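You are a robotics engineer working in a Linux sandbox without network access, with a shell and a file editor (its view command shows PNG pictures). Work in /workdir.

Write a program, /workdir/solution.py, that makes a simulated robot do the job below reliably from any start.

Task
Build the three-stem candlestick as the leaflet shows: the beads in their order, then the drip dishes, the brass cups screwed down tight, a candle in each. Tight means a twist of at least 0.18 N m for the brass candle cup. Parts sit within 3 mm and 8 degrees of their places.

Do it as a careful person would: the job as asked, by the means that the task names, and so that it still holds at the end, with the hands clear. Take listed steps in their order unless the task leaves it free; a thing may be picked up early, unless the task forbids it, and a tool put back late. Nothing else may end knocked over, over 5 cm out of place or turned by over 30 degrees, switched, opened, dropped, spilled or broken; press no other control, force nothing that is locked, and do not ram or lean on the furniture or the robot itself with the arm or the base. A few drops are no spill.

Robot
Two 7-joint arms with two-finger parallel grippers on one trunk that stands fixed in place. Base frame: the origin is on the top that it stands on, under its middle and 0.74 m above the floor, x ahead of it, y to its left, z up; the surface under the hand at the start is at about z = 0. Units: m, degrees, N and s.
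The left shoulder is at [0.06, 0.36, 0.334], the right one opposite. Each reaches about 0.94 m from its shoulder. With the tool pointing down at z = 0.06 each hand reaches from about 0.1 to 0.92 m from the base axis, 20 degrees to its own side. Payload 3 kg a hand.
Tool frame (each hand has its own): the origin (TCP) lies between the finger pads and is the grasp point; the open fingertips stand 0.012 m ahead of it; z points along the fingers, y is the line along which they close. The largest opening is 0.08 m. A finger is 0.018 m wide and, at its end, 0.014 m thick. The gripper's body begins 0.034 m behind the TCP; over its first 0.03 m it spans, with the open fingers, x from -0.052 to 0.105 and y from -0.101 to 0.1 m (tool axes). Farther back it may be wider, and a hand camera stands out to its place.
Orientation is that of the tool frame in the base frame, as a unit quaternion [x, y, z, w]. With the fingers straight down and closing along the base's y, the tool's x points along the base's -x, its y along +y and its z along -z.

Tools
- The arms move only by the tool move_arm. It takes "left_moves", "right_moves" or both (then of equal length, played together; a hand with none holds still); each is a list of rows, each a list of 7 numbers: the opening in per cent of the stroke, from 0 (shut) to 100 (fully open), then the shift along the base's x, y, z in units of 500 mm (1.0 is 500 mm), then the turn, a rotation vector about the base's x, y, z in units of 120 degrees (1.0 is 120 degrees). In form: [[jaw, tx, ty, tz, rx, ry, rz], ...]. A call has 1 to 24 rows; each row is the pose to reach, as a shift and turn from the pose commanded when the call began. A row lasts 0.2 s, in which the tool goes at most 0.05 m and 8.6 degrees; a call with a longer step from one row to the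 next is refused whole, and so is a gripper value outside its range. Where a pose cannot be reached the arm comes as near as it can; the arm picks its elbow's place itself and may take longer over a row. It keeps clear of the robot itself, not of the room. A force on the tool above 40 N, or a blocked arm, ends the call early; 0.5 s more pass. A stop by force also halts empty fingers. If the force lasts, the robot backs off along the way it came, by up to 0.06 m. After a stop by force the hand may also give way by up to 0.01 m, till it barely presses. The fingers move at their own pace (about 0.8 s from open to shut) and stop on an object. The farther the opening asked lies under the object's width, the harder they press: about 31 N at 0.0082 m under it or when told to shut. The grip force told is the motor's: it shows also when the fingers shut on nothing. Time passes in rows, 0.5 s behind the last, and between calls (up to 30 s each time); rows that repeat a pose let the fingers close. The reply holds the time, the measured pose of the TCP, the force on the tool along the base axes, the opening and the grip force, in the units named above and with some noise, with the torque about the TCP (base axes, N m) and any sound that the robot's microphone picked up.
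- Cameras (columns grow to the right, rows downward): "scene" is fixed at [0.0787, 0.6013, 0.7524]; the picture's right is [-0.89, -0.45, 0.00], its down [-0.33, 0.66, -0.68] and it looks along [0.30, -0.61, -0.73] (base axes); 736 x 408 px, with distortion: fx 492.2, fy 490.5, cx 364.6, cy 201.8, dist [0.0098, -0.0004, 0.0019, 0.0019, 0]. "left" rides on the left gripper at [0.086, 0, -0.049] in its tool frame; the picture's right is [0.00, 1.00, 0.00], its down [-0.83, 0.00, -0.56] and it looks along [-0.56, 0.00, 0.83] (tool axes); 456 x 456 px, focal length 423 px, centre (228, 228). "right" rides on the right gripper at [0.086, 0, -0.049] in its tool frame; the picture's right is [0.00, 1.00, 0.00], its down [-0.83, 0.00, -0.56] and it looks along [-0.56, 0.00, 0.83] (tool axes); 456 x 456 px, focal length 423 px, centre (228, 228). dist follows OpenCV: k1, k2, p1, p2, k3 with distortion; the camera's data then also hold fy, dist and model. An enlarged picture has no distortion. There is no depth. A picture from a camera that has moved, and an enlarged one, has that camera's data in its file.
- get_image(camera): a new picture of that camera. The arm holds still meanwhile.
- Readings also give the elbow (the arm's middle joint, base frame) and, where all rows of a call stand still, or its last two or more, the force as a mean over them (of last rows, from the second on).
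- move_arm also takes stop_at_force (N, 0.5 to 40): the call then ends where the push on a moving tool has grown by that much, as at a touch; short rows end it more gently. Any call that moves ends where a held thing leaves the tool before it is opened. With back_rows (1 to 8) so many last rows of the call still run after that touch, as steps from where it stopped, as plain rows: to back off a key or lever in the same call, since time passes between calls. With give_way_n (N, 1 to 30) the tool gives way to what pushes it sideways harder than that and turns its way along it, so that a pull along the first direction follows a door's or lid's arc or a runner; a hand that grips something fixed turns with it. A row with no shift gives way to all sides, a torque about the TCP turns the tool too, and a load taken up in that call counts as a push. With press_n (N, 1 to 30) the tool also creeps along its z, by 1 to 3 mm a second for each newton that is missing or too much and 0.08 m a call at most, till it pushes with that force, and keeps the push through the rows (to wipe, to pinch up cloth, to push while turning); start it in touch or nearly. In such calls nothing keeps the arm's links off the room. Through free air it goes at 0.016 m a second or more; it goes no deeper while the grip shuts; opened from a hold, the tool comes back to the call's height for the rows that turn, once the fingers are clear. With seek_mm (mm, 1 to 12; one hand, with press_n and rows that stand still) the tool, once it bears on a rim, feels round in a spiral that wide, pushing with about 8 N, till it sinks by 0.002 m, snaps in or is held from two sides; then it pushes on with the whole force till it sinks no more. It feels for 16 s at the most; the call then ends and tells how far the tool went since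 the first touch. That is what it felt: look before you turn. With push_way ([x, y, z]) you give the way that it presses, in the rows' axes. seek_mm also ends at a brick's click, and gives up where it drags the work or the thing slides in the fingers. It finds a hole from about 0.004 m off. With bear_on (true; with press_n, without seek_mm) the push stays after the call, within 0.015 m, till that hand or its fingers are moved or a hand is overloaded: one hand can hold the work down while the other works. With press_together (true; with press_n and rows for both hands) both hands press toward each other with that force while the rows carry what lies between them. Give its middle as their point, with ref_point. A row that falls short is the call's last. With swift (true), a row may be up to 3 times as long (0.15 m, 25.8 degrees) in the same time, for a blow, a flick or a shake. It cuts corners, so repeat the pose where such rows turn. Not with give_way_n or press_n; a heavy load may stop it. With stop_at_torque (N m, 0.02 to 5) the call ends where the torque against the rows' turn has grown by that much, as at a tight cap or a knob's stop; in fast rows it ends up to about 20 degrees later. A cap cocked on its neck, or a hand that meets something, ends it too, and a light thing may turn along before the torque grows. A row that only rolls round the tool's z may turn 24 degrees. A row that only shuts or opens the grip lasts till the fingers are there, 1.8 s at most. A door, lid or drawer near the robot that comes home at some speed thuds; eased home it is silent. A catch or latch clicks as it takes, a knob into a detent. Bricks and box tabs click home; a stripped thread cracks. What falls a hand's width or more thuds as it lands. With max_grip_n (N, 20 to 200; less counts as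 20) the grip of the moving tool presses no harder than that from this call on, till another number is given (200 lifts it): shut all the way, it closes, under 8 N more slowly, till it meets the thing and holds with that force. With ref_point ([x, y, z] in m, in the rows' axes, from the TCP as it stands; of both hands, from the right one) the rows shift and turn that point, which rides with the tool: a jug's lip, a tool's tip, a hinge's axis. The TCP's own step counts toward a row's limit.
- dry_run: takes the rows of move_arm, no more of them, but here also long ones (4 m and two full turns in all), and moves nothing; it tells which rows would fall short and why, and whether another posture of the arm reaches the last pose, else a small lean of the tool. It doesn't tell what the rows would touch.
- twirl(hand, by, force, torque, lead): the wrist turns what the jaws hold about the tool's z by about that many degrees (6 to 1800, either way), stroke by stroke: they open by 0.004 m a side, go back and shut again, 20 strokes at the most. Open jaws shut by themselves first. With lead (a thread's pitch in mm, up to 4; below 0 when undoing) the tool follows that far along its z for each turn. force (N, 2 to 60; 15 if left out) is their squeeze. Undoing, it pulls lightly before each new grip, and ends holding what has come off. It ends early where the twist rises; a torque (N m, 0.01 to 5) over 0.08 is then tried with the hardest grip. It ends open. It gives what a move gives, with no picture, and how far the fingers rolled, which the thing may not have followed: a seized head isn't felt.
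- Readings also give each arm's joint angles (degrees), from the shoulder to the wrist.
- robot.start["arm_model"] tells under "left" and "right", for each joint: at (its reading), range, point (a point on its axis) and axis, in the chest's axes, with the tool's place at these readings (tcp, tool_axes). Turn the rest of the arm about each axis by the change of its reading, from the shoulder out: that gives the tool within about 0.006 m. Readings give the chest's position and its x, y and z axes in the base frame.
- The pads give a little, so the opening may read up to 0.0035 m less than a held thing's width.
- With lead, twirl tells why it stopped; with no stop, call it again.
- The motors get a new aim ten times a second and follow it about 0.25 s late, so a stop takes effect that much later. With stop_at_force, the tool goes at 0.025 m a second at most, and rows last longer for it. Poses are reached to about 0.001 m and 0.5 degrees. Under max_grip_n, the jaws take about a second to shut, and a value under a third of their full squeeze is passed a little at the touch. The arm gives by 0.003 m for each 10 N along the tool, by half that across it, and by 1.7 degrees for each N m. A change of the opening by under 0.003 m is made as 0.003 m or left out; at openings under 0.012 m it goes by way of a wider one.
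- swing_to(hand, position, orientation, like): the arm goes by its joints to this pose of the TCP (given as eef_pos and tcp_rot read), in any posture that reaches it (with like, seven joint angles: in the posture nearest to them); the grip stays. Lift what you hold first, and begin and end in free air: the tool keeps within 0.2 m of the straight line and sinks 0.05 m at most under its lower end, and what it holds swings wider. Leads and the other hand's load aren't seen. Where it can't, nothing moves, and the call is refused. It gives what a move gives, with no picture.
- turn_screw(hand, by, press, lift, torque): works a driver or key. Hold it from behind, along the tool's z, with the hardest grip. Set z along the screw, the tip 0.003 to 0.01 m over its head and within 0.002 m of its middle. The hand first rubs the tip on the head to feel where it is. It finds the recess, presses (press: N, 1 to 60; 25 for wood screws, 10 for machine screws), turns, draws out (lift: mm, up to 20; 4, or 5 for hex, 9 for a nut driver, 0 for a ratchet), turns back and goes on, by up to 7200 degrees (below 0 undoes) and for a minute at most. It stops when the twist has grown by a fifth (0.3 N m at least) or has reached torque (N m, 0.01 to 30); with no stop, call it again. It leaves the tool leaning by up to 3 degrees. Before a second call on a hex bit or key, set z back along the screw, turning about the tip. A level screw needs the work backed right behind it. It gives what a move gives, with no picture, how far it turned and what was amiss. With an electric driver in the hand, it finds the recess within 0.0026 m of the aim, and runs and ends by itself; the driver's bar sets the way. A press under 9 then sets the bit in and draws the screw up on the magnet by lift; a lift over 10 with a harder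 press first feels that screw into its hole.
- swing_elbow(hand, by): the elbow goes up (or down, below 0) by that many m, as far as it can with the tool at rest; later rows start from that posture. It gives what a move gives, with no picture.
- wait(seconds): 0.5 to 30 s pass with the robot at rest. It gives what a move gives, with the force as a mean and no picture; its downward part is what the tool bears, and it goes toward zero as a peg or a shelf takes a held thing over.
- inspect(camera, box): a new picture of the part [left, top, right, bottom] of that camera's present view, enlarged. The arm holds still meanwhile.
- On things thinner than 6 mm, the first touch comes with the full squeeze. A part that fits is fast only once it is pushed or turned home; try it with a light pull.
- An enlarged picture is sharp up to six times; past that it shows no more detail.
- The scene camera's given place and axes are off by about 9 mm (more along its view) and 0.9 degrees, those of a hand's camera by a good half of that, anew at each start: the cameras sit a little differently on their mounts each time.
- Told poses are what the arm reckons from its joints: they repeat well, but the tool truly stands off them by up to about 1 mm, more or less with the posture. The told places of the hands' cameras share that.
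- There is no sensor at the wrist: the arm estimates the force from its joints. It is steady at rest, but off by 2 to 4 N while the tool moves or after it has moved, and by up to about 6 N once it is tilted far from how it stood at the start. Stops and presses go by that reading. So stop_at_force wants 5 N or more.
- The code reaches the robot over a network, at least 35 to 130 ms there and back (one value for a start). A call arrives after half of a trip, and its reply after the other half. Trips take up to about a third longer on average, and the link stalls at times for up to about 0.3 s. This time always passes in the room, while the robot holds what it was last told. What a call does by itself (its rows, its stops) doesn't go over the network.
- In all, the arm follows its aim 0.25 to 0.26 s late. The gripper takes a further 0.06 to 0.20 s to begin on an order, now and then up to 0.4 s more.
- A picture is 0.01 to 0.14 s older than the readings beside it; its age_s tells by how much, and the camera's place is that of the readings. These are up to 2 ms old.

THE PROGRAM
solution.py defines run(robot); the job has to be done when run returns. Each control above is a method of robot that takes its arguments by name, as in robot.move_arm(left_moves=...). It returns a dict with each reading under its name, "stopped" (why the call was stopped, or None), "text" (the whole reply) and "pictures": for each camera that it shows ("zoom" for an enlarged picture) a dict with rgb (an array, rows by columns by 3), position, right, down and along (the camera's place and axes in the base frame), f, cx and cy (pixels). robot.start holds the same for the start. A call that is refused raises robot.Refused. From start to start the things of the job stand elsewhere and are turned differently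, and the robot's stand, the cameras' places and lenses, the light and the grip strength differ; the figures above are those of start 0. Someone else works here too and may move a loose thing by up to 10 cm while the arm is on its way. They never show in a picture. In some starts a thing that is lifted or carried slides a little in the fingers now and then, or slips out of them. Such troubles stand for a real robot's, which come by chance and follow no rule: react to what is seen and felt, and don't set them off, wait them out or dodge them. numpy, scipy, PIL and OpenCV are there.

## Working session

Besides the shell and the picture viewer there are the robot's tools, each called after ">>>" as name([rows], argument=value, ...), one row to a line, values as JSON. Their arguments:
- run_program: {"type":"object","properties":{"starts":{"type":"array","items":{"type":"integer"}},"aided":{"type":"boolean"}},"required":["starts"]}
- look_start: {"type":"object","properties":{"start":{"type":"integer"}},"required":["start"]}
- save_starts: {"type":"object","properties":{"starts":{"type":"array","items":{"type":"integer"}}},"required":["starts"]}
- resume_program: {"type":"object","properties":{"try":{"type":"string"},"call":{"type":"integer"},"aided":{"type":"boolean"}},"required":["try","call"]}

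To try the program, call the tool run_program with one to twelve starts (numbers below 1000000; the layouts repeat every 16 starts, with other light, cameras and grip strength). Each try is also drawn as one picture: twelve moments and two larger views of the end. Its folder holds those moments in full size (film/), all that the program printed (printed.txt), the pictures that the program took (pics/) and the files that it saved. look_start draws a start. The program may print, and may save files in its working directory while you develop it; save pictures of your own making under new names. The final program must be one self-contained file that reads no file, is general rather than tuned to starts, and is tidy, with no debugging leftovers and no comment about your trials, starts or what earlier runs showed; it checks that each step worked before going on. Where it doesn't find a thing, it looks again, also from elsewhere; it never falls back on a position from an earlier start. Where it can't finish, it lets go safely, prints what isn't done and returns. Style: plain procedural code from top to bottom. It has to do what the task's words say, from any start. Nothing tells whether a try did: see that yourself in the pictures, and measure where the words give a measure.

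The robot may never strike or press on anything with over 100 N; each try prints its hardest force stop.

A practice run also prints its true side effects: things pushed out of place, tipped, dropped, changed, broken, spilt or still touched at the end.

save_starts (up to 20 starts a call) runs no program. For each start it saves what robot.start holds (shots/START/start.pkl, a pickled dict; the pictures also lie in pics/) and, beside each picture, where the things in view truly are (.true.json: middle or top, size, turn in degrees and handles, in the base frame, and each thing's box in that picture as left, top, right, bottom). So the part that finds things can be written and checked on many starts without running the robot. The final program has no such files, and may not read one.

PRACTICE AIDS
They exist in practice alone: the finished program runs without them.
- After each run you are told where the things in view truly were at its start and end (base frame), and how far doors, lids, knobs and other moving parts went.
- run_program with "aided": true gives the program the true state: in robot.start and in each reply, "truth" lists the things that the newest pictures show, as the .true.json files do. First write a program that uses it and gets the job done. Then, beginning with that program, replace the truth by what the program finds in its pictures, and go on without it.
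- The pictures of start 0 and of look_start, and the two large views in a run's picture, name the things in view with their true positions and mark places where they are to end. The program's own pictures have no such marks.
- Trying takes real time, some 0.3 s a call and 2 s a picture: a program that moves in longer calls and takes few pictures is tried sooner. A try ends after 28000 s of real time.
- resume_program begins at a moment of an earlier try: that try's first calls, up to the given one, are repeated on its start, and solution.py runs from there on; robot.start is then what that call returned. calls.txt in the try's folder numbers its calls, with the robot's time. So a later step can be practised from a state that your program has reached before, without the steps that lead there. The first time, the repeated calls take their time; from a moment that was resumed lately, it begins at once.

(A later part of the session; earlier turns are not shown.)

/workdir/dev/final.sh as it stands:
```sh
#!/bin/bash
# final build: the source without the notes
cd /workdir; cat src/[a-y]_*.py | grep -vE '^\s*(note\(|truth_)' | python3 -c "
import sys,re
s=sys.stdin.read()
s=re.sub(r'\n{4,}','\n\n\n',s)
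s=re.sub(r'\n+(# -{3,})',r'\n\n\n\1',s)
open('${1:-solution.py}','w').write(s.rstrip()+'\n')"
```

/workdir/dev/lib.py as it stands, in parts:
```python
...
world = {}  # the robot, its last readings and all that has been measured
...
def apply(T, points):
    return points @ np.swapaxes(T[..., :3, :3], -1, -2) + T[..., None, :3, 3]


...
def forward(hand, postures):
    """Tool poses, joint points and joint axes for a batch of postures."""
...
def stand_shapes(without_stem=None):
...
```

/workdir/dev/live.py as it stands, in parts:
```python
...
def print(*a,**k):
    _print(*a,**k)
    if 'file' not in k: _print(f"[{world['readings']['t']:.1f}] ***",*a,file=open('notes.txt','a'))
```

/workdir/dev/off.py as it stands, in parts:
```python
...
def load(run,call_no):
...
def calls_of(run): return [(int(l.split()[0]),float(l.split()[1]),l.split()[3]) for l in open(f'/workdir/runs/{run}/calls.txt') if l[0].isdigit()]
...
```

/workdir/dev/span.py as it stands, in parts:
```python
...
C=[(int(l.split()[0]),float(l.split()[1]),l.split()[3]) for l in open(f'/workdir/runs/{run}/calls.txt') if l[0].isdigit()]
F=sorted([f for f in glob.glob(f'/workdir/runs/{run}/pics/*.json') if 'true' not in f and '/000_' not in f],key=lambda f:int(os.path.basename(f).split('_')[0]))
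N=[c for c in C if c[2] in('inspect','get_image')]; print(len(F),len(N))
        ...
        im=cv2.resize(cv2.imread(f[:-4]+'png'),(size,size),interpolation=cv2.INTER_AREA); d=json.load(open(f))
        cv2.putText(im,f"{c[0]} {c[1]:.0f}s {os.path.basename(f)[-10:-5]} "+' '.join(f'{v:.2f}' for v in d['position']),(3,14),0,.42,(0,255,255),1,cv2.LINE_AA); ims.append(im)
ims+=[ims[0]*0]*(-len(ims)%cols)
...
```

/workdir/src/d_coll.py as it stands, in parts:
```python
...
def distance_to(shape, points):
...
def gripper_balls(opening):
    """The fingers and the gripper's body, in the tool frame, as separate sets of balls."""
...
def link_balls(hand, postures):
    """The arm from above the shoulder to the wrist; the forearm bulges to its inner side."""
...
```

View /workdir/view/a.png

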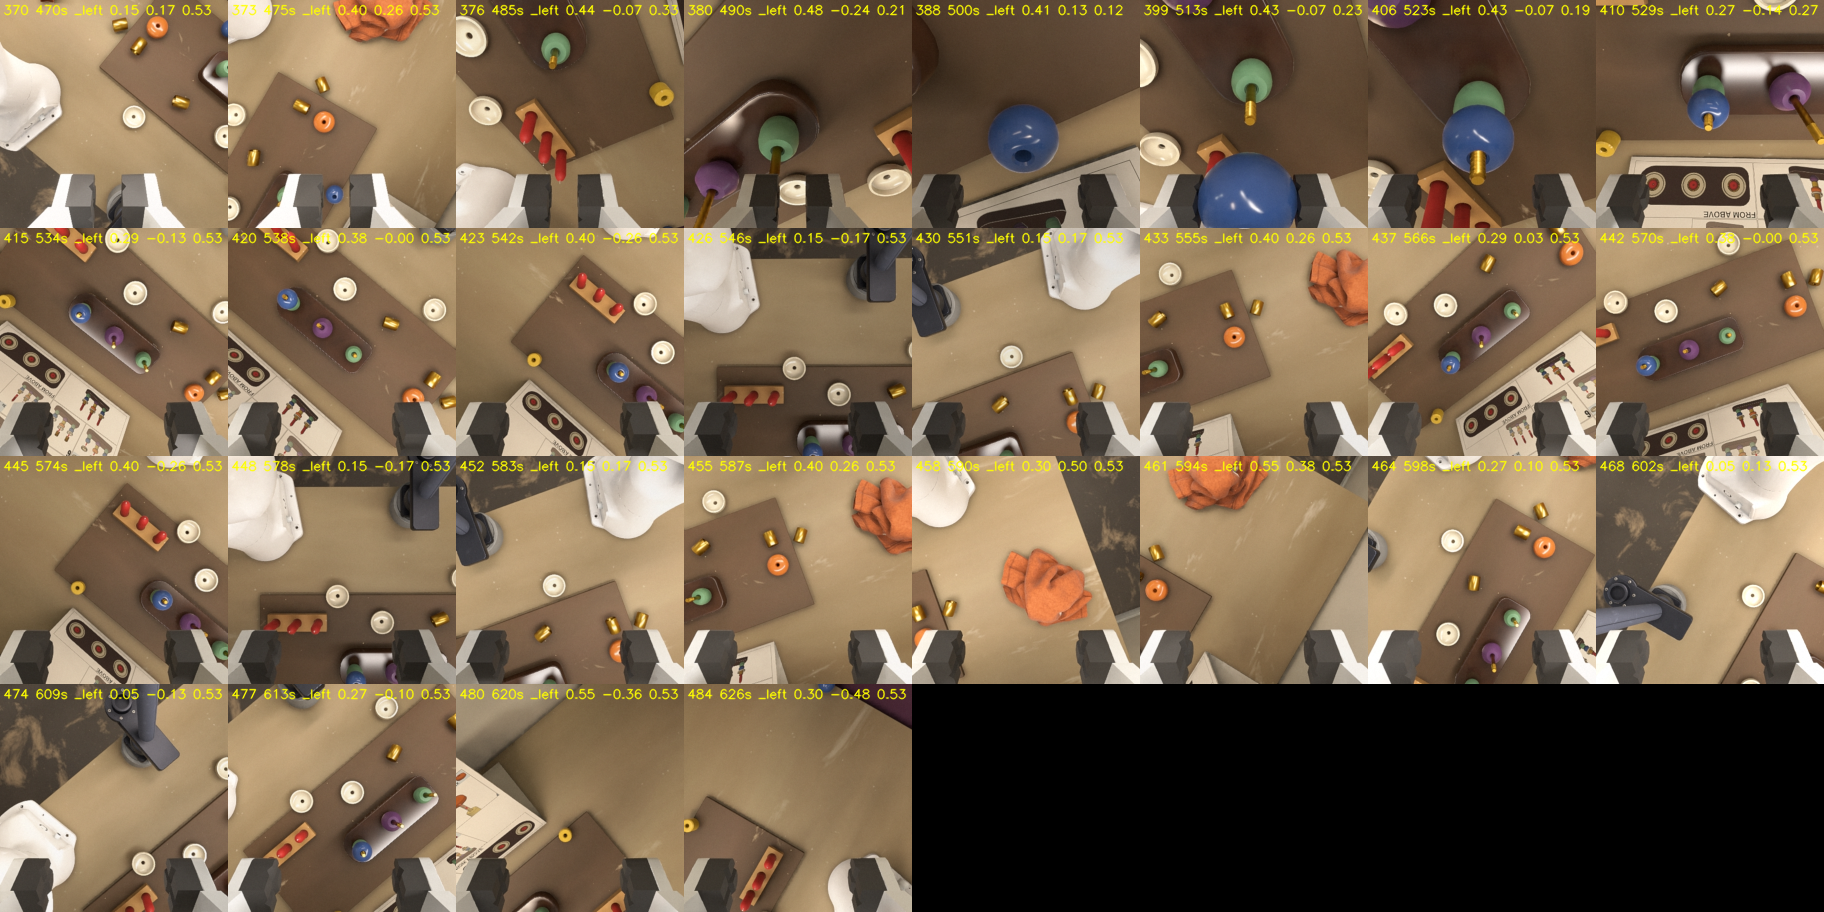

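```bash
cd /workdir && cat > /tmp/map.py <<'E'
import glob,json,cv2,numpy as np,sys
def mosaic(run,board):
    xs=np.arange(.5,-.6,-.002); ys=np.arange(.9,-.9,-.002)
    G=np.dstack(np.meshgrid(xs+board[0],ys+board[1],[0],indexing='ij'))
    tot=np.zeros(G.shape); cnt=np.zeros(G.shape[:2])
    for f in glob.glob(f'runs/{run}/pics/*.json'):
        if 'true' in f or 'zoom' in f or 'scene' in f: continue
        d=json.load(open(f))
        if d['position'][2]<.45 or d['along'][2]>-.9: continue
        R=np.column_stack([d['right'],d['down'],d['along']]); l=(G-d['position'])@R
        u=(l[...,:2]/l[...,2:]*d['f']+(d['cx']-.5,d['cy']-.5)).astype(np.float32)
        ok=(u>0).all(-1)&(u[...,0]<455)&(u[...,1]<340)&(l[...,2]>0)
        tot+=ok[...,None]*cv2.remap(cv2.imread(f[:-4]+'png'),u,None,cv2.INTER_LINEAR); cnt+=ok
    im=(tot/np.maximum(cnt,1)[...,None]).astype(np.uint8).copy()
    for i in range(0,len(xs),50): im[i,::3]=(0,255,255); cv2.putText(im,f'{xs[i]:.1f}',(0,i+12),0,.4,(0,255,255))
    for j in range(0,len(ys),50): im[::3,j]=(0,255,255); cv2.putText(im,f'{ys[j]:.1f}',(j+2,545),0,.4,(0,255,255))
    return im
ims=[mosaic('054_start89',(.355,-.05)),mosaic('054_start92',(.355,-.05))]
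cv2.imwrite('view/a.png',np.hstack(ims))
E
python3 /tmp/map.py; grep -l "no .* part is to be found" runs/04*/printed.txt runs/05*/printed.txt
```

```text
runs/044_start54/printed.txt
runs/044_start57/printed.txt
runs/044_start60/printed.txt
runs/048_start48/printed.txt
runs/049_start48/printed.txt
runs/050_start48/printed.txt
runs/054_start89/printed.txt
runs/054_start92/printed.txt
```

View /workdir/view/a.png

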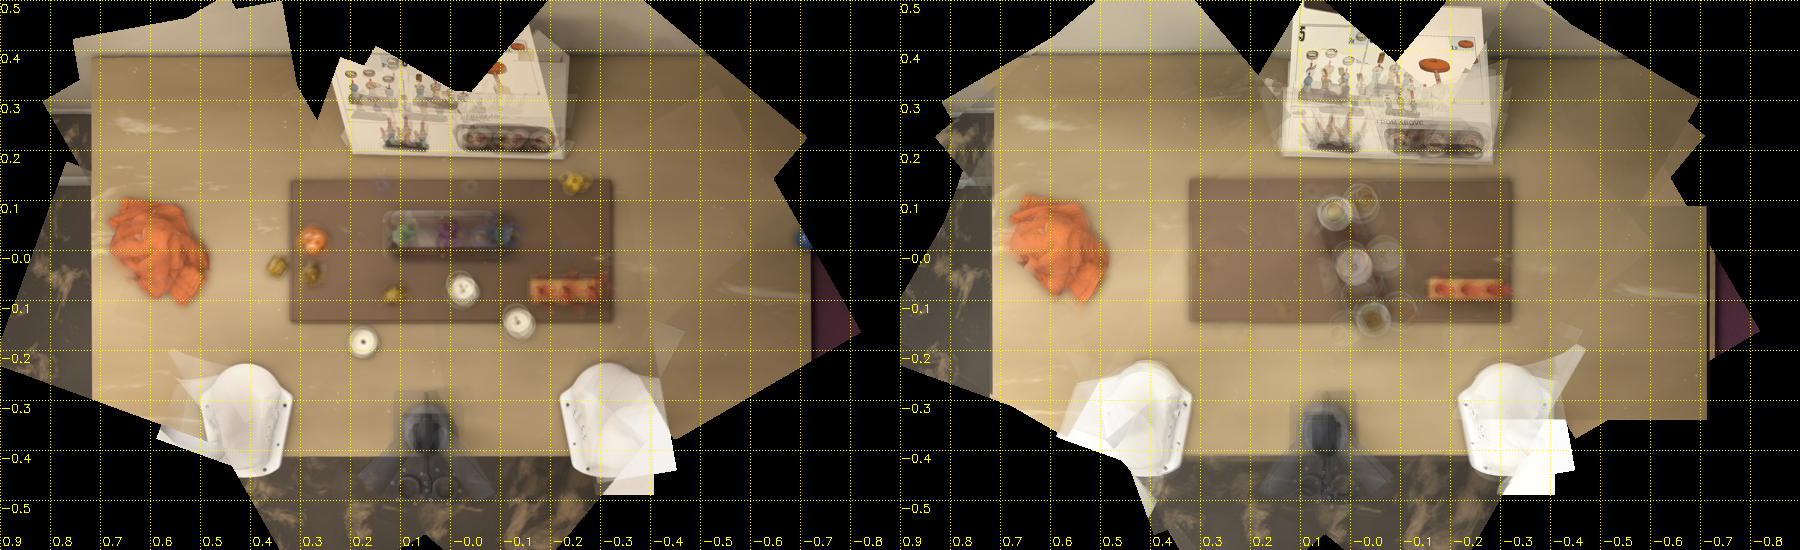

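```bash
cd /workdir
cat > /tmp/sw.py <<'E'
import re,ast,numpy as np,glob
exec(open('/workdir/dev/off.py').read())
D=[]
for run in ['052_start67','052_start71','043_start50','043_start56']:
    C={c[0]:c for c in calls_of(run)}; last={}
    for l in open(f'runs/{run}/moves.txt'):
        m=re.match(r'(\d+) (\S+) (\S+) (\w+) (\[.*?\]) (\[.*?\]) (\S+)',l)
        n,t,k,h=int(m.group(1)),float(m.group(2)),m.group(3),m.group(4); p=np.array(ast.literal_eval(m.group(5))); q=np.array(ast.literal_eval(m.group(6))); w=float(m.group(7))
        if k=='swing_to' and h in last and n-1 in C and last[h][2]==n-1:
            D.append((np.abs(q-last[h][1]).max(),np.linalg.norm(p-last[h][0]),t-C[n-1][1],C[n-1][2]=='swing_to'))
        last[h]=(p,q,n)
D=np.array(D); D=D[D[:,3]==1]; D=D[np.argsort(D[:,0])]
for d in D[::max(1,len(D)//30)]: print(d[:3], (d[1]/(d[2]-.65)).round(2))
E
python3 /tmp/sw.py; grep -h "left the tool" runs/05[134]_*/printed.txt | sed 's/; the comm.*//' | sed 's/.*stem .: //' | sed 's/(.* hand)//;s/the [a-z]* arm/arm/' | sort | uniq -c
```

```text
[2.9  0.03 0.9 ] 0.12
[3.5  0.03 0.9 ] 0.12
[4.5  0.03 0.9 ] 0.12
[5.7  0.03 0.9 ] 0.12
[8.8   0.056 1.   ] 0.16
[10.7   0.07  0.  ] -0.11
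[12.9    0.081  1.2  ] 0.15
[15.9    0.136  1.3  ] 0.21
[19.4    0.102  1.3  ] 0.16
[23.6    0.129  1.5  ] 0.15
[27.5    0.172  0.   ] -0.26
[30.6    0.251  0.   ] -0.39
[31.9    0.131  1.6  ] 0.14
[33.7    0.134  0.   ] -0.21
[36.3    0.048  0.   ] -0.07
[39.6    0.066  0.   ] -0.1
[43.4    0.046  0.   ] -0.07
[46.     0.087  0.   ] -0.13
[49.     0.483  0.   ] -0.74
[51.9    0.087  0.   ] -0.13
[54.1    0.096  0.   ] -0.15
[58.1    0.167  2.2  ] 0.11
[69.9    0.064  0.   ] -0.1
[74.5    0.371  0.   ] -0.57
[84.7    0.735  0.   ] -1.13
[89.3    0.041  0.   ] -0.06
[92.2    0.242  0.   ] -0.37
[99.2    0.198  0.   ] -0.3
[115.8     0.063   3.5  ] 0.02
[132.1     0.096   0.   ] -0.15
[194.6     0.088   0.   ] -0.14
      9 arm was stopped on its way: stopped : the held thing left the tool
      3 stopped while lifting a part: stopped in row 4 : the held thing left the tool
      4 stopped while lifting a part: stopped in row 5 : the held thing left the tool
```

```bash
cd /workdir
cat > solution.py <<'E'
def run(robot):
    s = robot.start
    print(s["text"][:1500])
    print({k: v for k, v in s.items() if k not in ("text", "pictures", "arm_model", "truth")})
    print([(o["name"], o["centre"]) for o in robot.get_image(camera="scene").get("truth", [])])
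E
```

```text
(no output)
```

>>> resume_program(try="054_start80", call=818)

```text
start 80: the program ran to its end; ended at 1354 s after 1 calls; force stops 1, the hardest at 40 N; side effects: candle cup is still touched; candle cup is still touched; picture: runs/055_start80/film.png
truly, at the start (base frame, m): green barrel bead middle [0.434, 0.318, 0.029], turned -92.0 degrees; blue round bead middle [0.467, 0.07, 0.028], turned 14.0 degrees; drip dish middle [0.275, 0.049, 0.02], turned 88.0 degrees; purple spindle bead middle [0.361, 0.172, 0.028], turned 43.0 degrees; yellow drum bead middle [0.367, -0.29, 0.027], turned -1.0 degrees; orange disc bead middle [0.368, 0.26, 0.023], turned -157.0 degrees; drip dish middle [0.196, 0.159, 0.012], turned -102.0 degrees; green barrel bead middle [0.472, -0.106, 0.029], turned -157.0 degrees; blue round bead middle [0.489, 0.162, 0.028], turned 164.0 degrees; drip dish middle [0.246, -0.119, 0.02], turned -80.0 degrees; red candle middle [0.28, -0.175, 0.053], turned -90.0 degrees; red candle middle [0.28, -0.225, 0.053], turned -90.0 degrees; red candle middle [0.28, -0.275, 0.053], turned -90.0 degrees; brass candle cup middle [0.293, 0.155, 0.026], turned 0.0 degrees; brass candle cup middle [0.278, 0.204, 0.026], turned -4.0 degrees; brass candle cup middle [0.189, 0.288, 0.014], turned 58.0 degrees
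truly, at the end (base frame, m): drip dish middle [0.388, 0.089, 0.116], turned 67.0 degrees; drip dish middle [0.385, 0.001, 0.134], turned 135.0 degrees; drip dish middle [0.385, -0.09, 0.116], turned 79.0 degrees; red candle middle [0.28, -0.175, 0.053], turned -90.0 degrees; red candle middle [0.28, -0.225, 0.053], turned -90.0 degrees; red candle middle [0.28, -0.275, 0.053], turned -90.0 degrees; brass candle cup middle [0.387, 0.09, 0.131], turned -107.0 degrees; brass candle cup middle [0.384, -0.09, 0.131], turned -49.0 degrees; candlestick base middle [0.386, 0.0, 0.076], turned -91.0 degrees; candlestick board middle [0.355, 0.0, 0.014], turned -90.0 degrees; candlestick leaflet middle [0.629, 0.0, 0.133], turned -90.0 degrees
t: 1353.9
left_eef_pos: [0.2784, 0.1057, 0.1224]
left_tcp_rot: [0.72, -0.648, -0.185, -0.165]
left_wrist_force: [-3.6, -1.7, -0.5]
left_wrist_torque: [0.05, -0.07, -0.04]
left_grip_width: 0.028
left_grip_force: 22.2
left_joint angles: [55.6, 2.0, -0.5, 150.5, -16.5, 54.3, -196.1]
left_elbow: [0.113, 0.283, 0.6469]
right_eef_pos: [0.1698, -0.3592, 0.7895]
right_tcp_rot: [0.177, 0.848, 0.103, 0.489]
right_wrist_force: [-1.2, -0.3, -0.8]
right_wrist_torque: [0.18, -0.13, 0.08]
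right_grip_width: 0.0396
right_grip_force: 0.0
right_joint angles: [-0.7, -80.1, 0.0, 120.1, 0.7, 80.0, 23.1]
right_elbow: [-0.2371, -0.3558, 0.47]
chest position: [-0.0, -0.0001, 0.3341]
chest axes: [[1.0, 0.0, 0.0], [0.0, 1.0, 0.0], [0.0, 0.0, 1.0]]
stops so far: 1, the hardest at 40 N
stopped (left hand): the force on the tool passed its limit at 40 N (the readings are from after the stop); the commanded pose is now the measured one
{'stopped': 'stopped (left hand): the force on the tool passed its limit at 40 N (the readings are from after the stop); the commanded pose is now the measured one', 't': 1353.9, 'left_eef_pos': [0.2784, 0.1057, 0.1224], 'left_tcp_rot': [0.72, -0.648, -0.185, -0.165], 'left_wrist_force': [-3.6, -1.7, -0.5], 'left_wrist_torque': [0.05, -0.07, -0.04], 'left_grip_width': 0.028, 'left_grip_force': 22.2, 'left_joint angles': [55.6, 2.0, -0.5, 150.5, -16.5, 54.3, -196.1], 'left_elbow': [0.113, 0.283, 0.6469], 'right_eef_pos': [0.1698, -0.3592, 0.7895], 'right_tcp_rot': [0.177, 0.848, 0.103, 0.489], 'right_wrist_force': [-1.2, -0.3, -0.8], 'right_wrist_torque': [0.18, -0.13, 0.08], 'right_grip_width': 0.0396, 'right_grip_force': 0.0, 'right_joint angles': [-0.7, -80.1, 0.0, 120.1, 0.7, 80.0, 23.1], 'right_elbow': [-0.2371, -0.3558, 0.47], 'chest position': [-0.0, -0.0001, 0.3341], 'chest axes': [[1.0, 0.0, 0.0], [0.0, 1.0, 0.0], [0.0, 0.0, 1.0]], 'stops so far': '1, the hardest at 40 N', 'stopped (left hand)': 'the force on the tool passed its limit at 40 N (the readings are from after the stop); the commanded pose is now the measured one'}
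[]
```

>>> resume_program(try="054_start85", call=629)

```text
start 85: the program ran to its end; ended at 987 s after 1 calls; force stops 0; side effects: none; picture: runs/056_start85/film.png
truly, at the start (base frame, m): green barrel bead middle [0.45, 0.22, 0.029], turned -90.0 degrees; blue round bead middle [0.414, -0.227, 0.028], turned 9.0 degrees; drip dish middle [0.207, 0.137, 0.016], turned -64.0 degrees; purple spindle bead middle [0.348, 0.138, 0.028], turned 23.0 degrees; yellow drum bead middle [0.534, -0.366, 0.015], turned -86.0 degrees; orange disc bead middle [0.375, 0.22, 0.023], turned -90.0 degrees; drip dish middle [0.188, -0.218, 0.008], turned 129.0 degrees; green barrel bead middle [0.481, -0.134, 0.029], turned 65.0 degrees; blue round bead middle [0.487, 0.13, 0.028], turned -123.0 degrees; drip dish middle [0.268, -0.035, 0.02], turned -111.0 degrees; red candle middle [0.28, -0.225, 0.053], turned -90.0 degrees; red candle middle [0.28, -0.275, 0.053], turned -90.0 degrees; red candle middle [0.28, -0.325, 0.053], turned -90.0 degrees; brass candle cup middle [0.176, 0.066, 0.017], turned 169.0 degrees; brass candle cup middle [0.188, 0.34, 0.014], turned -68.0 degrees; brass candle cup middle [0.232, 0.222, 0.026], turned 82.0 degrees
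truly, at the end (base frame, m): green barrel bead middle [0.386, 0.045, 0.059], turned -86.0 degrees; blue round bead middle [0.368, -0.134, 0.092], turned 63.0 degrees; drip dish middle [0.377, -0.045, 0.134], turned 64.0 degrees; purple spindle bead middle [0.377, -0.045, 0.058], turned -133.0 degrees; yellow drum bead middle [0.377, -0.045, 0.089], turned 19.0 degrees; orange disc bead middle [0.377, -0.045, 0.115], turned -155.0 degrees; drip dish middle [0.385, 0.045, 0.116], turned 102.0 degrees; green barrel bead middle [0.369, -0.134, 0.059], turned 59.0 degrees; blue round bead middle [0.386, 0.045, 0.092], turned 1.0 degrees; drip dish middle [0.368, -0.134, 0.116], turned 113.0 degrees; red candle middle [0.28, -0.224, 0.053], turned -90.0 degrees; red candle middle [0.28, -0.274, 0.053], turned -90.0 degrees; red candle middle [0.28, -0.324, 0.053], turned -90.0 degrees; brass candle cup middle [0.368, -0.134, 0.131], turned 159.0 degrees; brass candle cup middle [0.188, 0.34, 0.014], turned -68.0 degrees; brass candle cup middle [0.235, 0.224, 0.026], turned 8.0 degrees
t: 987.2
left_eef_pos: [0.1704, 0.3597, 0.789]
left_tcp_rot: [0.714, 0.49, 0.413, 0.283]
left_wrist_force: [0.8, -0.2, 0.5]
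left_mean force: [0.84, -0.29, 0.36]
left_wrist_torque: [0.08, 0.53, 0.26]
left_grip_width: 0.065
left_grip_force: 0.0
left_joint angles: [0.7, -80.2, 0.1, 120.3, -0.6, 79.8, -110.5]
left_elbow: [-0.237, 0.3629, 0.4691]
right_eef_pos: [0.3873, -0.1459, 0.1434]
right_tcp_rot: [0.293, 0.956, 0.003, 0.0]
right_wrist_force: [-0.4, 0.9, -1.7]
right_mean force: [-0.41, 1.15, -1.63]
right_wrist_torque: [0.06, -0.01, -0.24]
right_grip_width: 0.0431
right_grip_force: 0.0
right_joint angles: [14.0, -5.1, 19.9, 158.0, 4.3, 26.6, 64.2]
right_elbow: [0.101, -0.321, 0.656]
chest position: [-0.0002, 0.0001, 0.3339]
chest axes: [[1.0, 0.0, 0.0], [0.0, 1.0, 0.0], [0.0, 0.0, 1.0]]
fingers rolled: 399.0
strokes: 6
stopped: it turns too hard, or the strokes slip, at about 0.21 N m
{'stopped': 'it turns too hard, or the strokes slip, at about 0.21 N m', 't': 987.2, 'left_eef_pos': [0.1704, 0.3597, 0.789], 'left_tcp_rot': [0.714, 0.49, 0.413, 0.283], 'left_wrist_force': [0.8, -0.2, 0.5], 'left_mean force': [0.84, -0.29, 0.36], 'left_wrist_torque': [0.08, 0.53, 0.26], 'left_grip_width': 0.065, 'left_grip_force': 0.0, 'left_joint angles': [0.7, -80.2, 0.1, 120.3, -0.6, 79.8, -110.5], 'left_elbow': [-0.237, 0.3629, 0.4691], 'right_eef_pos': [0.3873, -0.1459, 0.1434], 'right_tcp_rot': [0.293, 0.956, 0.003, 0.0], 'right_wrist_force': [-0.4, 0.9, -1.7], 'right_mean force': [-0.41, 1.15, -1.63], 'right_wrist_torque': [0.06, -0.01, -0.24], 'right_grip_width': 0.0431, 'right_grip_force': 0.0, 'right_joint angles': [14.0, -5.1, 19.9, 158.0, 4.3, 26.6, 64.2], 'right_elbow': [0.101, -0.321, 0.656], 'chest position': [-0.0002, 0.0001, 0.3339], 'chest axes': [[1.0, 0.0, 0.0], [0.0, 1.0, 0.0], [0.0, 0.0, 1.0]], 'fingers rolled': 399.0, 'strokes': 6}
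[]
```

```bash
cd /workdir && cat > /tmp/t5.py <<'E'
exec(open('/workdir/dev/off.py').read())
load('043_start48',900)
print(world['stand'])
world['stacks']=[['green','blue','dish','cup'],['purple','yellow','orange','dish'],['green','blue','dish','cup']]
q=np.radians([55.6, 2.0, -0.5, 150.5, -16.5, 54.3, -196.1])
T,P,A=forward('left',q); print(T[0])
S=stand_shapes()
for i,b in enumerate(gripper_balls(.028)):
    W=apply(T[0],b[:,:3]); g=np.array([distance_to(s,W)-b[:,3] for s in S]); k=np.unravel_index(g.argmin(),g.shape)
    print(i,g.min().round(4),S[k[0]]['pose'][:3,3],b[k[1]],W[k[1]])
B=link_balls('left',q[None])[0]; print(min((distance_to(s,B[:,:3])-B[:,3]).min() for s in S))
E
python3 /tmp/t5.py; ls runs/055_start80/film
```

```text
[[ 1.    -0.003  0.     0.383]
 [ 0.003  1.     0.    -0.001]
 [ 0.     0.     1.     0.   ]
 [ 0.     0.     0.     1.   ]]
[[ 0.091 -0.995 -0.052  0.278]
 [-0.872 -0.104  0.478  0.106]
 [-0.48   0.002 -0.877  0.123]
 [ 0.     0.     0.     1.   ]]
0 0.0415 [0.383 0.089 0.116] [ 0.009 -0.038 -0.026  0.001] [0.318 0.089 0.141]
1 -0.0086 [0.383 0.089 0.131] [ 0.018 -0.1   -0.035  0.005] [0.381 0.084 0.144]
2 0.0479 [ 0.383 -0.001  0.134] [ 0.093 -0.015 -0.064  0.004] [ 0.305 -0.005  0.134]
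3 0.0144 [0.383 0.089 0.131] [ 0.    -0.08  -0.08   0.032] [0.362 0.076 0.193]
0.16541376251176282
00_0s.png
01_41s.png
02_93s.png
03_145s.png
04_209s.png
05_295s.png
06_453s.png
07_625s.png
08_811s.png
09_1013s.png
10_1233s.png
11_1354s.png
```

View /workdir/runs/055_start80/film.png

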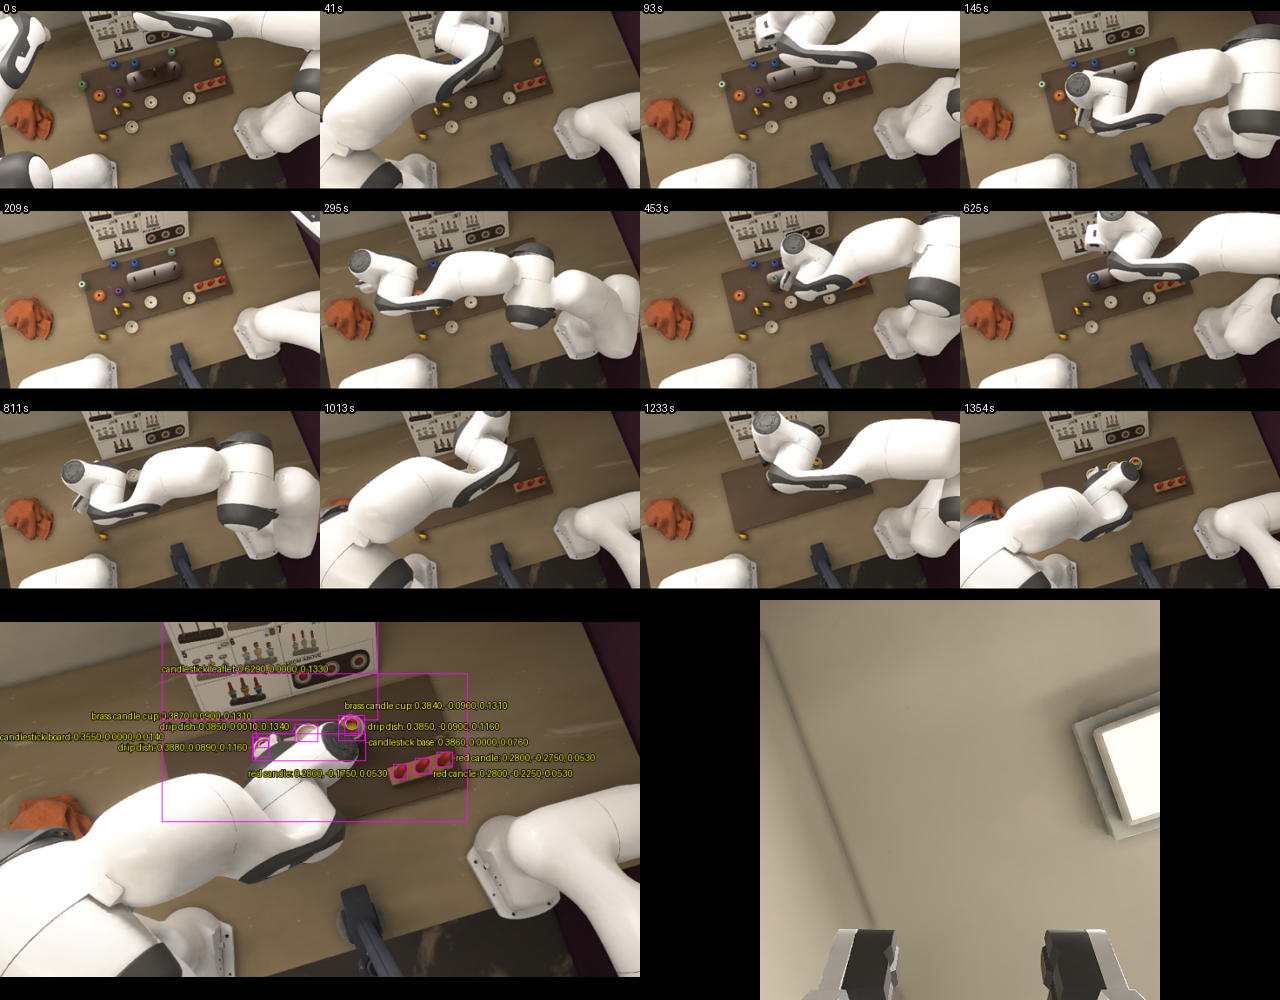

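>>> resume_program(try="054_start80", call=817)

```text
start 80: the program ran to its end; ended at 1351 s after 1 calls; force stops 0; side effects: candle cup is still touched; picture: runs/057_start80/film.png
truly, at the start (base frame, m): green barrel bead middle [0.434, 0.318, 0.029], turned -92.0 degrees; blue round bead middle [0.467, 0.07, 0.028], turned 14.0 degrees; drip dish middle [0.275, 0.049, 0.02], turned 88.0 degrees; purple spindle bead middle [0.361, 0.172, 0.028], turned 43.0 degrees; yellow drum bead middle [0.367, -0.29, 0.027], turned -1.0 degrees; orange disc bead middle [0.368, 0.26, 0.023], turned -157.0 degrees; drip dish middle [0.196, 0.159, 0.012], turned -102.0 degrees; green barrel bead middle [0.472, -0.106, 0.029], turned -157.0 degrees; blue round bead middle [0.489, 0.162, 0.028], turned 164.0 degrees; drip dish middle [0.246, -0.119, 0.02], turned -80.0 degrees; red candle middle [0.28, -0.175, 0.053], turned -90.0 degrees; red candle middle [0.28, -0.225, 0.053], turned -90.0 degrees; red candle middle [0.28, -0.275, 0.053], turned -90.0 degrees; brass candle cup middle [0.293, 0.155, 0.026], turned 0.0 degrees; brass candle cup middle [0.278, 0.204, 0.026], turned -4.0 degrees; brass candle cup middle [0.189, 0.288, 0.014], turned 58.0 degrees
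truly, at the end (base frame, m): drip dish middle [0.388, 0.089, 0.116], turned 67.0 degrees; purple spindle bead middle [0.386, -0.001, 0.058], turned 33.0 degrees; orange disc bead middle [0.385, 0.001, 0.115], turned 72.0 degrees; drip dish middle [0.385, 0.001, 0.134], turned 135.0 degrees; green barrel bead middle [0.385, -0.09, 0.059], turned -128.0 degrees; drip dish middle [0.385, -0.09, 0.116], turned 79.0 degrees; red candle middle [0.28, -0.175, 0.053], turned -90.0 degrees; red candle middle [0.28, -0.225, 0.053], turned -90.0 degrees; red candle middle [0.28, -0.275, 0.053], turned -90.0 degrees; brass candle cup middle [0.387, 0.09, 0.131], turned -108.0 degrees; brass candle cup middle [0.384, -0.09, 0.131], turned -49.0 degrees; candlestick base middle [0.386, 0.0, 0.076], turned -91.0 degrees; candlestick board middle [0.355, 0.0, 0.014], turned -90.0 degrees; candlestick leaflet middle [0.629, 0.0, 0.133], turned -90.0 degrees
t: 1350.6
left_eef_pos: [0.3588, 0.1308, 0.2642]
left_tcp_rot: [0.896, 0.445, -0.001, 0.002]
left_wrist_force: [2.0, -0.1, -1.8]
left_wrist_torque: [-0.04, 0.29, 0.06]
left_grip_width: 0.028
left_grip_force: 22.2
left_joint angles: [37.1, -25.0, 0.4, 155.0, 0.4, 49.8, -90.1]
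left_elbow: [0.013, 0.395, 0.6549]
right_eef_pos: [0.1699, -0.3593, 0.7895]
right_tcp_rot: [0.177, 0.848, 0.103, 0.489]
right_wrist_force: [-0.8, -1.3, -0.7]
right_wrist_torque: [0.26, -0.06, 0.15]
right_grip_width: 0.0396
right_grip_force: 0.0
right_joint angles: [-0.7, -80.1, 0.0, 120.1, 0.7, 80.0, 23.1]
right_elbow: [-0.2371, -0.3558, 0.47]
chest position: [-0.0, -0.0001, 0.3341]
chest axes: [[1.0, 0.0, 0.0], [0.0, 1.0, 0.0], [0.0, 0.0, 1.0]]
{'stopped': None, 't': 1350.6, 'left_eef_pos': [0.3588, 0.1308, 0.2642], 'left_tcp_rot': [0.896, 0.445, -0.001, 0.002], 'left_wrist_force': [2.0, -0.1, -1.8], 'left_wrist_torque': [-0.04, 0.29, 0.06], 'left_grip_width': 0.028, 'left_grip_force': 22.2, 'left_joint angles': [37.1, -25.0, 0.4, 155.0, 0.4, 49.8, -90.1], 'left_elbow': [0.013, 0.395, 0.6549], 'right_eef_pos': [0.1699, -0.3593, 0.7895], 'right_tcp_rot': [0.177, 0.848, 0.103, 0.489], 'right_wrist_force': [-0.8, -1.3, -0.7], 'right_wrist_torque': [0.26, -0.06, 0.15], 'right_grip_width': 0.0396, 'right_grip_force': 0.0, 'right_joint angles': [-0.7, -80.1, 0.0, 120.1, 0.7, 80.0, 23.1], 'right_elbow': [-0.2371, -0.3558, 0.47], 'chest position': [-0.0, -0.0001, 0.3341], 'chest axes': [[1.0, 0.0, 0.0], [0.0, 1.0, 0.0], [0.0, 0.0, 1.0]]}
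[]
```

```bash
cd /workdir && wc -l src/*.py && cat src/a_head.py src/b_const.py src/b_kinds.py
```

```text
   29 src/a_head.py
   20 src/b_const.py
   47 src/b_kinds.py
  145 src/c_geom.py
  144 src/d_coll.py
   44 src/d_stand.py
  191 src/e_move.py
  106 src/f_view.py
  125 src/g_fit.py
  166 src/h_find.py
  230 src/i_parts.py
  279 src/j_plan.py
  265 src/k_act.py
  197 src/l_job.py
 1988 total
"""Build the three-stem candlestick: beads, drip dishes, screwed-on cups, candles.

The hand cameras are calibrated and the table is surveyed.  Every part is then
measured by fitting its shape to enlarged pictures, stood upright if need be,
put on its stem and checked.  Lengths are in metres; poses are 4 x 4 matrices
in the base frame.
"""
import heapq

import cv2
import numpy as np
from scipy.optimize import least_squares
from scipy.spatial.transform import Rotation

HANDS = ("left", "right")
OTHER = {"left": "right", "right": "left"}
UP = np.array([0.0, 0.0, 1.0])
MM = 0.001

world = {}  # the robot, its last readings and all that has been measured


class Setback(Exception):
    """A step did not work out; the scene has to be looked at afresh."""


class Refusal(Setback):
    """The robot would not carry out a call."""


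FULL_OPENING = 0.08
FAR_ENOUGH = 0.03   # gaps beyond this count as free
SWING_ROOM = 0.02   # room kept while the arm swings
READY = (0, -35, 0, 135, 0, 80, 0)    # joint angles, degrees
PARKED = (0, -80, 0, 120, 0, 80, 0)
CAMERA_MOUNT = np.array([[0, -0.829, -0.5592, 0.086], [1, 0, 0, 0], [0, -0.5592, 0.829, -0.049], [0, 0, 0, 1]])

BOARD_HALF = (0.14, 0.32, 0.012)
LEAFLET_HALF_WIDTH = 0.21
STAND_HALF = (0.04, 0.118, 0.042)
TIPS = np.array([(0, -0.09, 0.122), (0, 0, 0.14), (0, 0.09, 0.122)])  # the stems' tops, from the stand's middle
RACK_HALF = (0.021, 0.025, 0.028)  # the candles' rack, round each candle
PITCH = 0.00125     # of the stems' thread
THREAD_LENGTH = 0.005
SEATED = 0.0025     # a part is home within this of its seat
HANDLING_GRIP = 25  # N
TIGHT = 0.25        # N m, with a margin over what is asked
MOST_MOVES, MOST_SETBACKS = 24, 8  # in one step
MOST_REPEATS = 8    # of steps that have come undone


def kind(colour, outline, circles, rounding=1, either_way=False, shown_from=-100):
    """A round part: its outline (radius, height) and the circles on it that show, in mm from its middle.

    A circle is (radius, height, end it is seen from, least cosine between that end and the line of sight).
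    """
    if either_way:
        top = outline[-1][1]
        circles = circles + [(6.2, top, 1, 0.25), (4.7, top - 1.5, 1, 0.6)]
        circles += [(r, -z, -end, least) for r, z, end, least in circles]
        outline = [(r, -z) for r, z in outline[::-1] if z] + outline
    outline, circles = np.array(outline) * MM, np.reshape(circles, (-1, 4)) * (MM, MM, 1, 1)
    return {"outline": outline, "circles": circles, "colour": colour, "either way": either_way,
            "radius": outline[:, 0].max(), "height": np.ptp(outline[:, 1]), "rounding": rounding * MM,
            "shown from": shown_from * MM}


KINDS = {
    "green": kind("green", [(18, 0), (17.9, 5), (16.5, 11.5), (13.2, 17)], [(13.3, 17, 1, 0.1)], 5, True),
    "blue": kind("blue", [(20.9, 0), (20.2, 4), (18.6, 8), (15.6, 12), (10.6, 16)], [], 12, True),
    "purple": kind("purple", [(22, 0), (21.5, 4.2), (12.1, 16)], [(12.1, 16, 1, 0.1)], 12, True),
    "yellow": kind("yellow", [(15, 0), (15, 13), (13, 15)], [(13.4, 15, 1, 0.1)], 2, True),
    "orange": kind("orange", [(25, 0), (24.5, 4.6), (21, 8.6), (16, 11)], [], 8, True),
    "dish": kind("white", [(17.5, -8), (22.5, -5), (27, -0.6), (27, 8)],
                 [(27, 8, 1, 0.1), (24, 8, 1, 0.1), (4.5, -3.2, 1, 0.55), (5.5, -8, -1, 0.2)], 2),
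    "cup": kind("yellow", [(13, -17), (13.4, -16), (13.4, 15.5), (12.9, 17)],
                [(11.5, 17, 1, 0.15), (12.9, 17, 1, 0.15), (5, -17, -1, 0.2), (13, -17, -1, 0.15)]),
    "candle": kind("red", [(9.8, -41), (9.8, 28), (7.8, 35), (2.5, 41)], [], 2, shown_from=-17),
    "tip": kind("yellow", [(4, -19.7), (4, -1), (3, 0)], [(3, 0, 1, 0.1)]),
}

# Typical colours as (log red/green, log blue/green).
COLOURS = {
    "green": [(-0.24, -0.3)], "blue": [(-0.24, 0.36)], "purple": [(0.38, 0.34)], "red": [(1.1, -0.17)],
    "orange": [(0.55, -0.72), (0.8, -1.05)], "yellow": [(0.08, -0.68), (0.22, -0.95), (0.42, -1.4)],
    "plain": [(0.0, -0.03), (0.1, -0.2), (0.17, -0.32), (0.32, -0.2), (0.29, -0.47)],
}

# The leaflet's steps, as (part, stem).
JOB = [("green", 0), ("green", 2), ("purple", 1), ("blue", 0), ("blue", 2), ("yellow", 1), ("orange", 1)]
JOB += [(name, stem) for name in ("dish", "cup", "candle") for stem in (0, 2, 1)]
SUNK = {"dish": 0.010, "cup": 0.020}  # how far the next part reaches down into these
RESTING_TILTS = {"candle": (90,), "cup": (75, 90, 105), "yellow": (75, 90), "dish": (20, 40, 65, 90, 130, 155)}
GRIP_OFF_MIDDLE = {"dish": 0.004, "cup": 0.006, "candle": 0.0125}
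GRIP_LEEWAY = {"cup": 0.017, "yellow": 0.012}  # how far from their middles these straight parts can be held
RIGHTS_ITSELF = {"dish": 86, "candle": 1}  # from tilts under this, in degrees, a part drops upright
```

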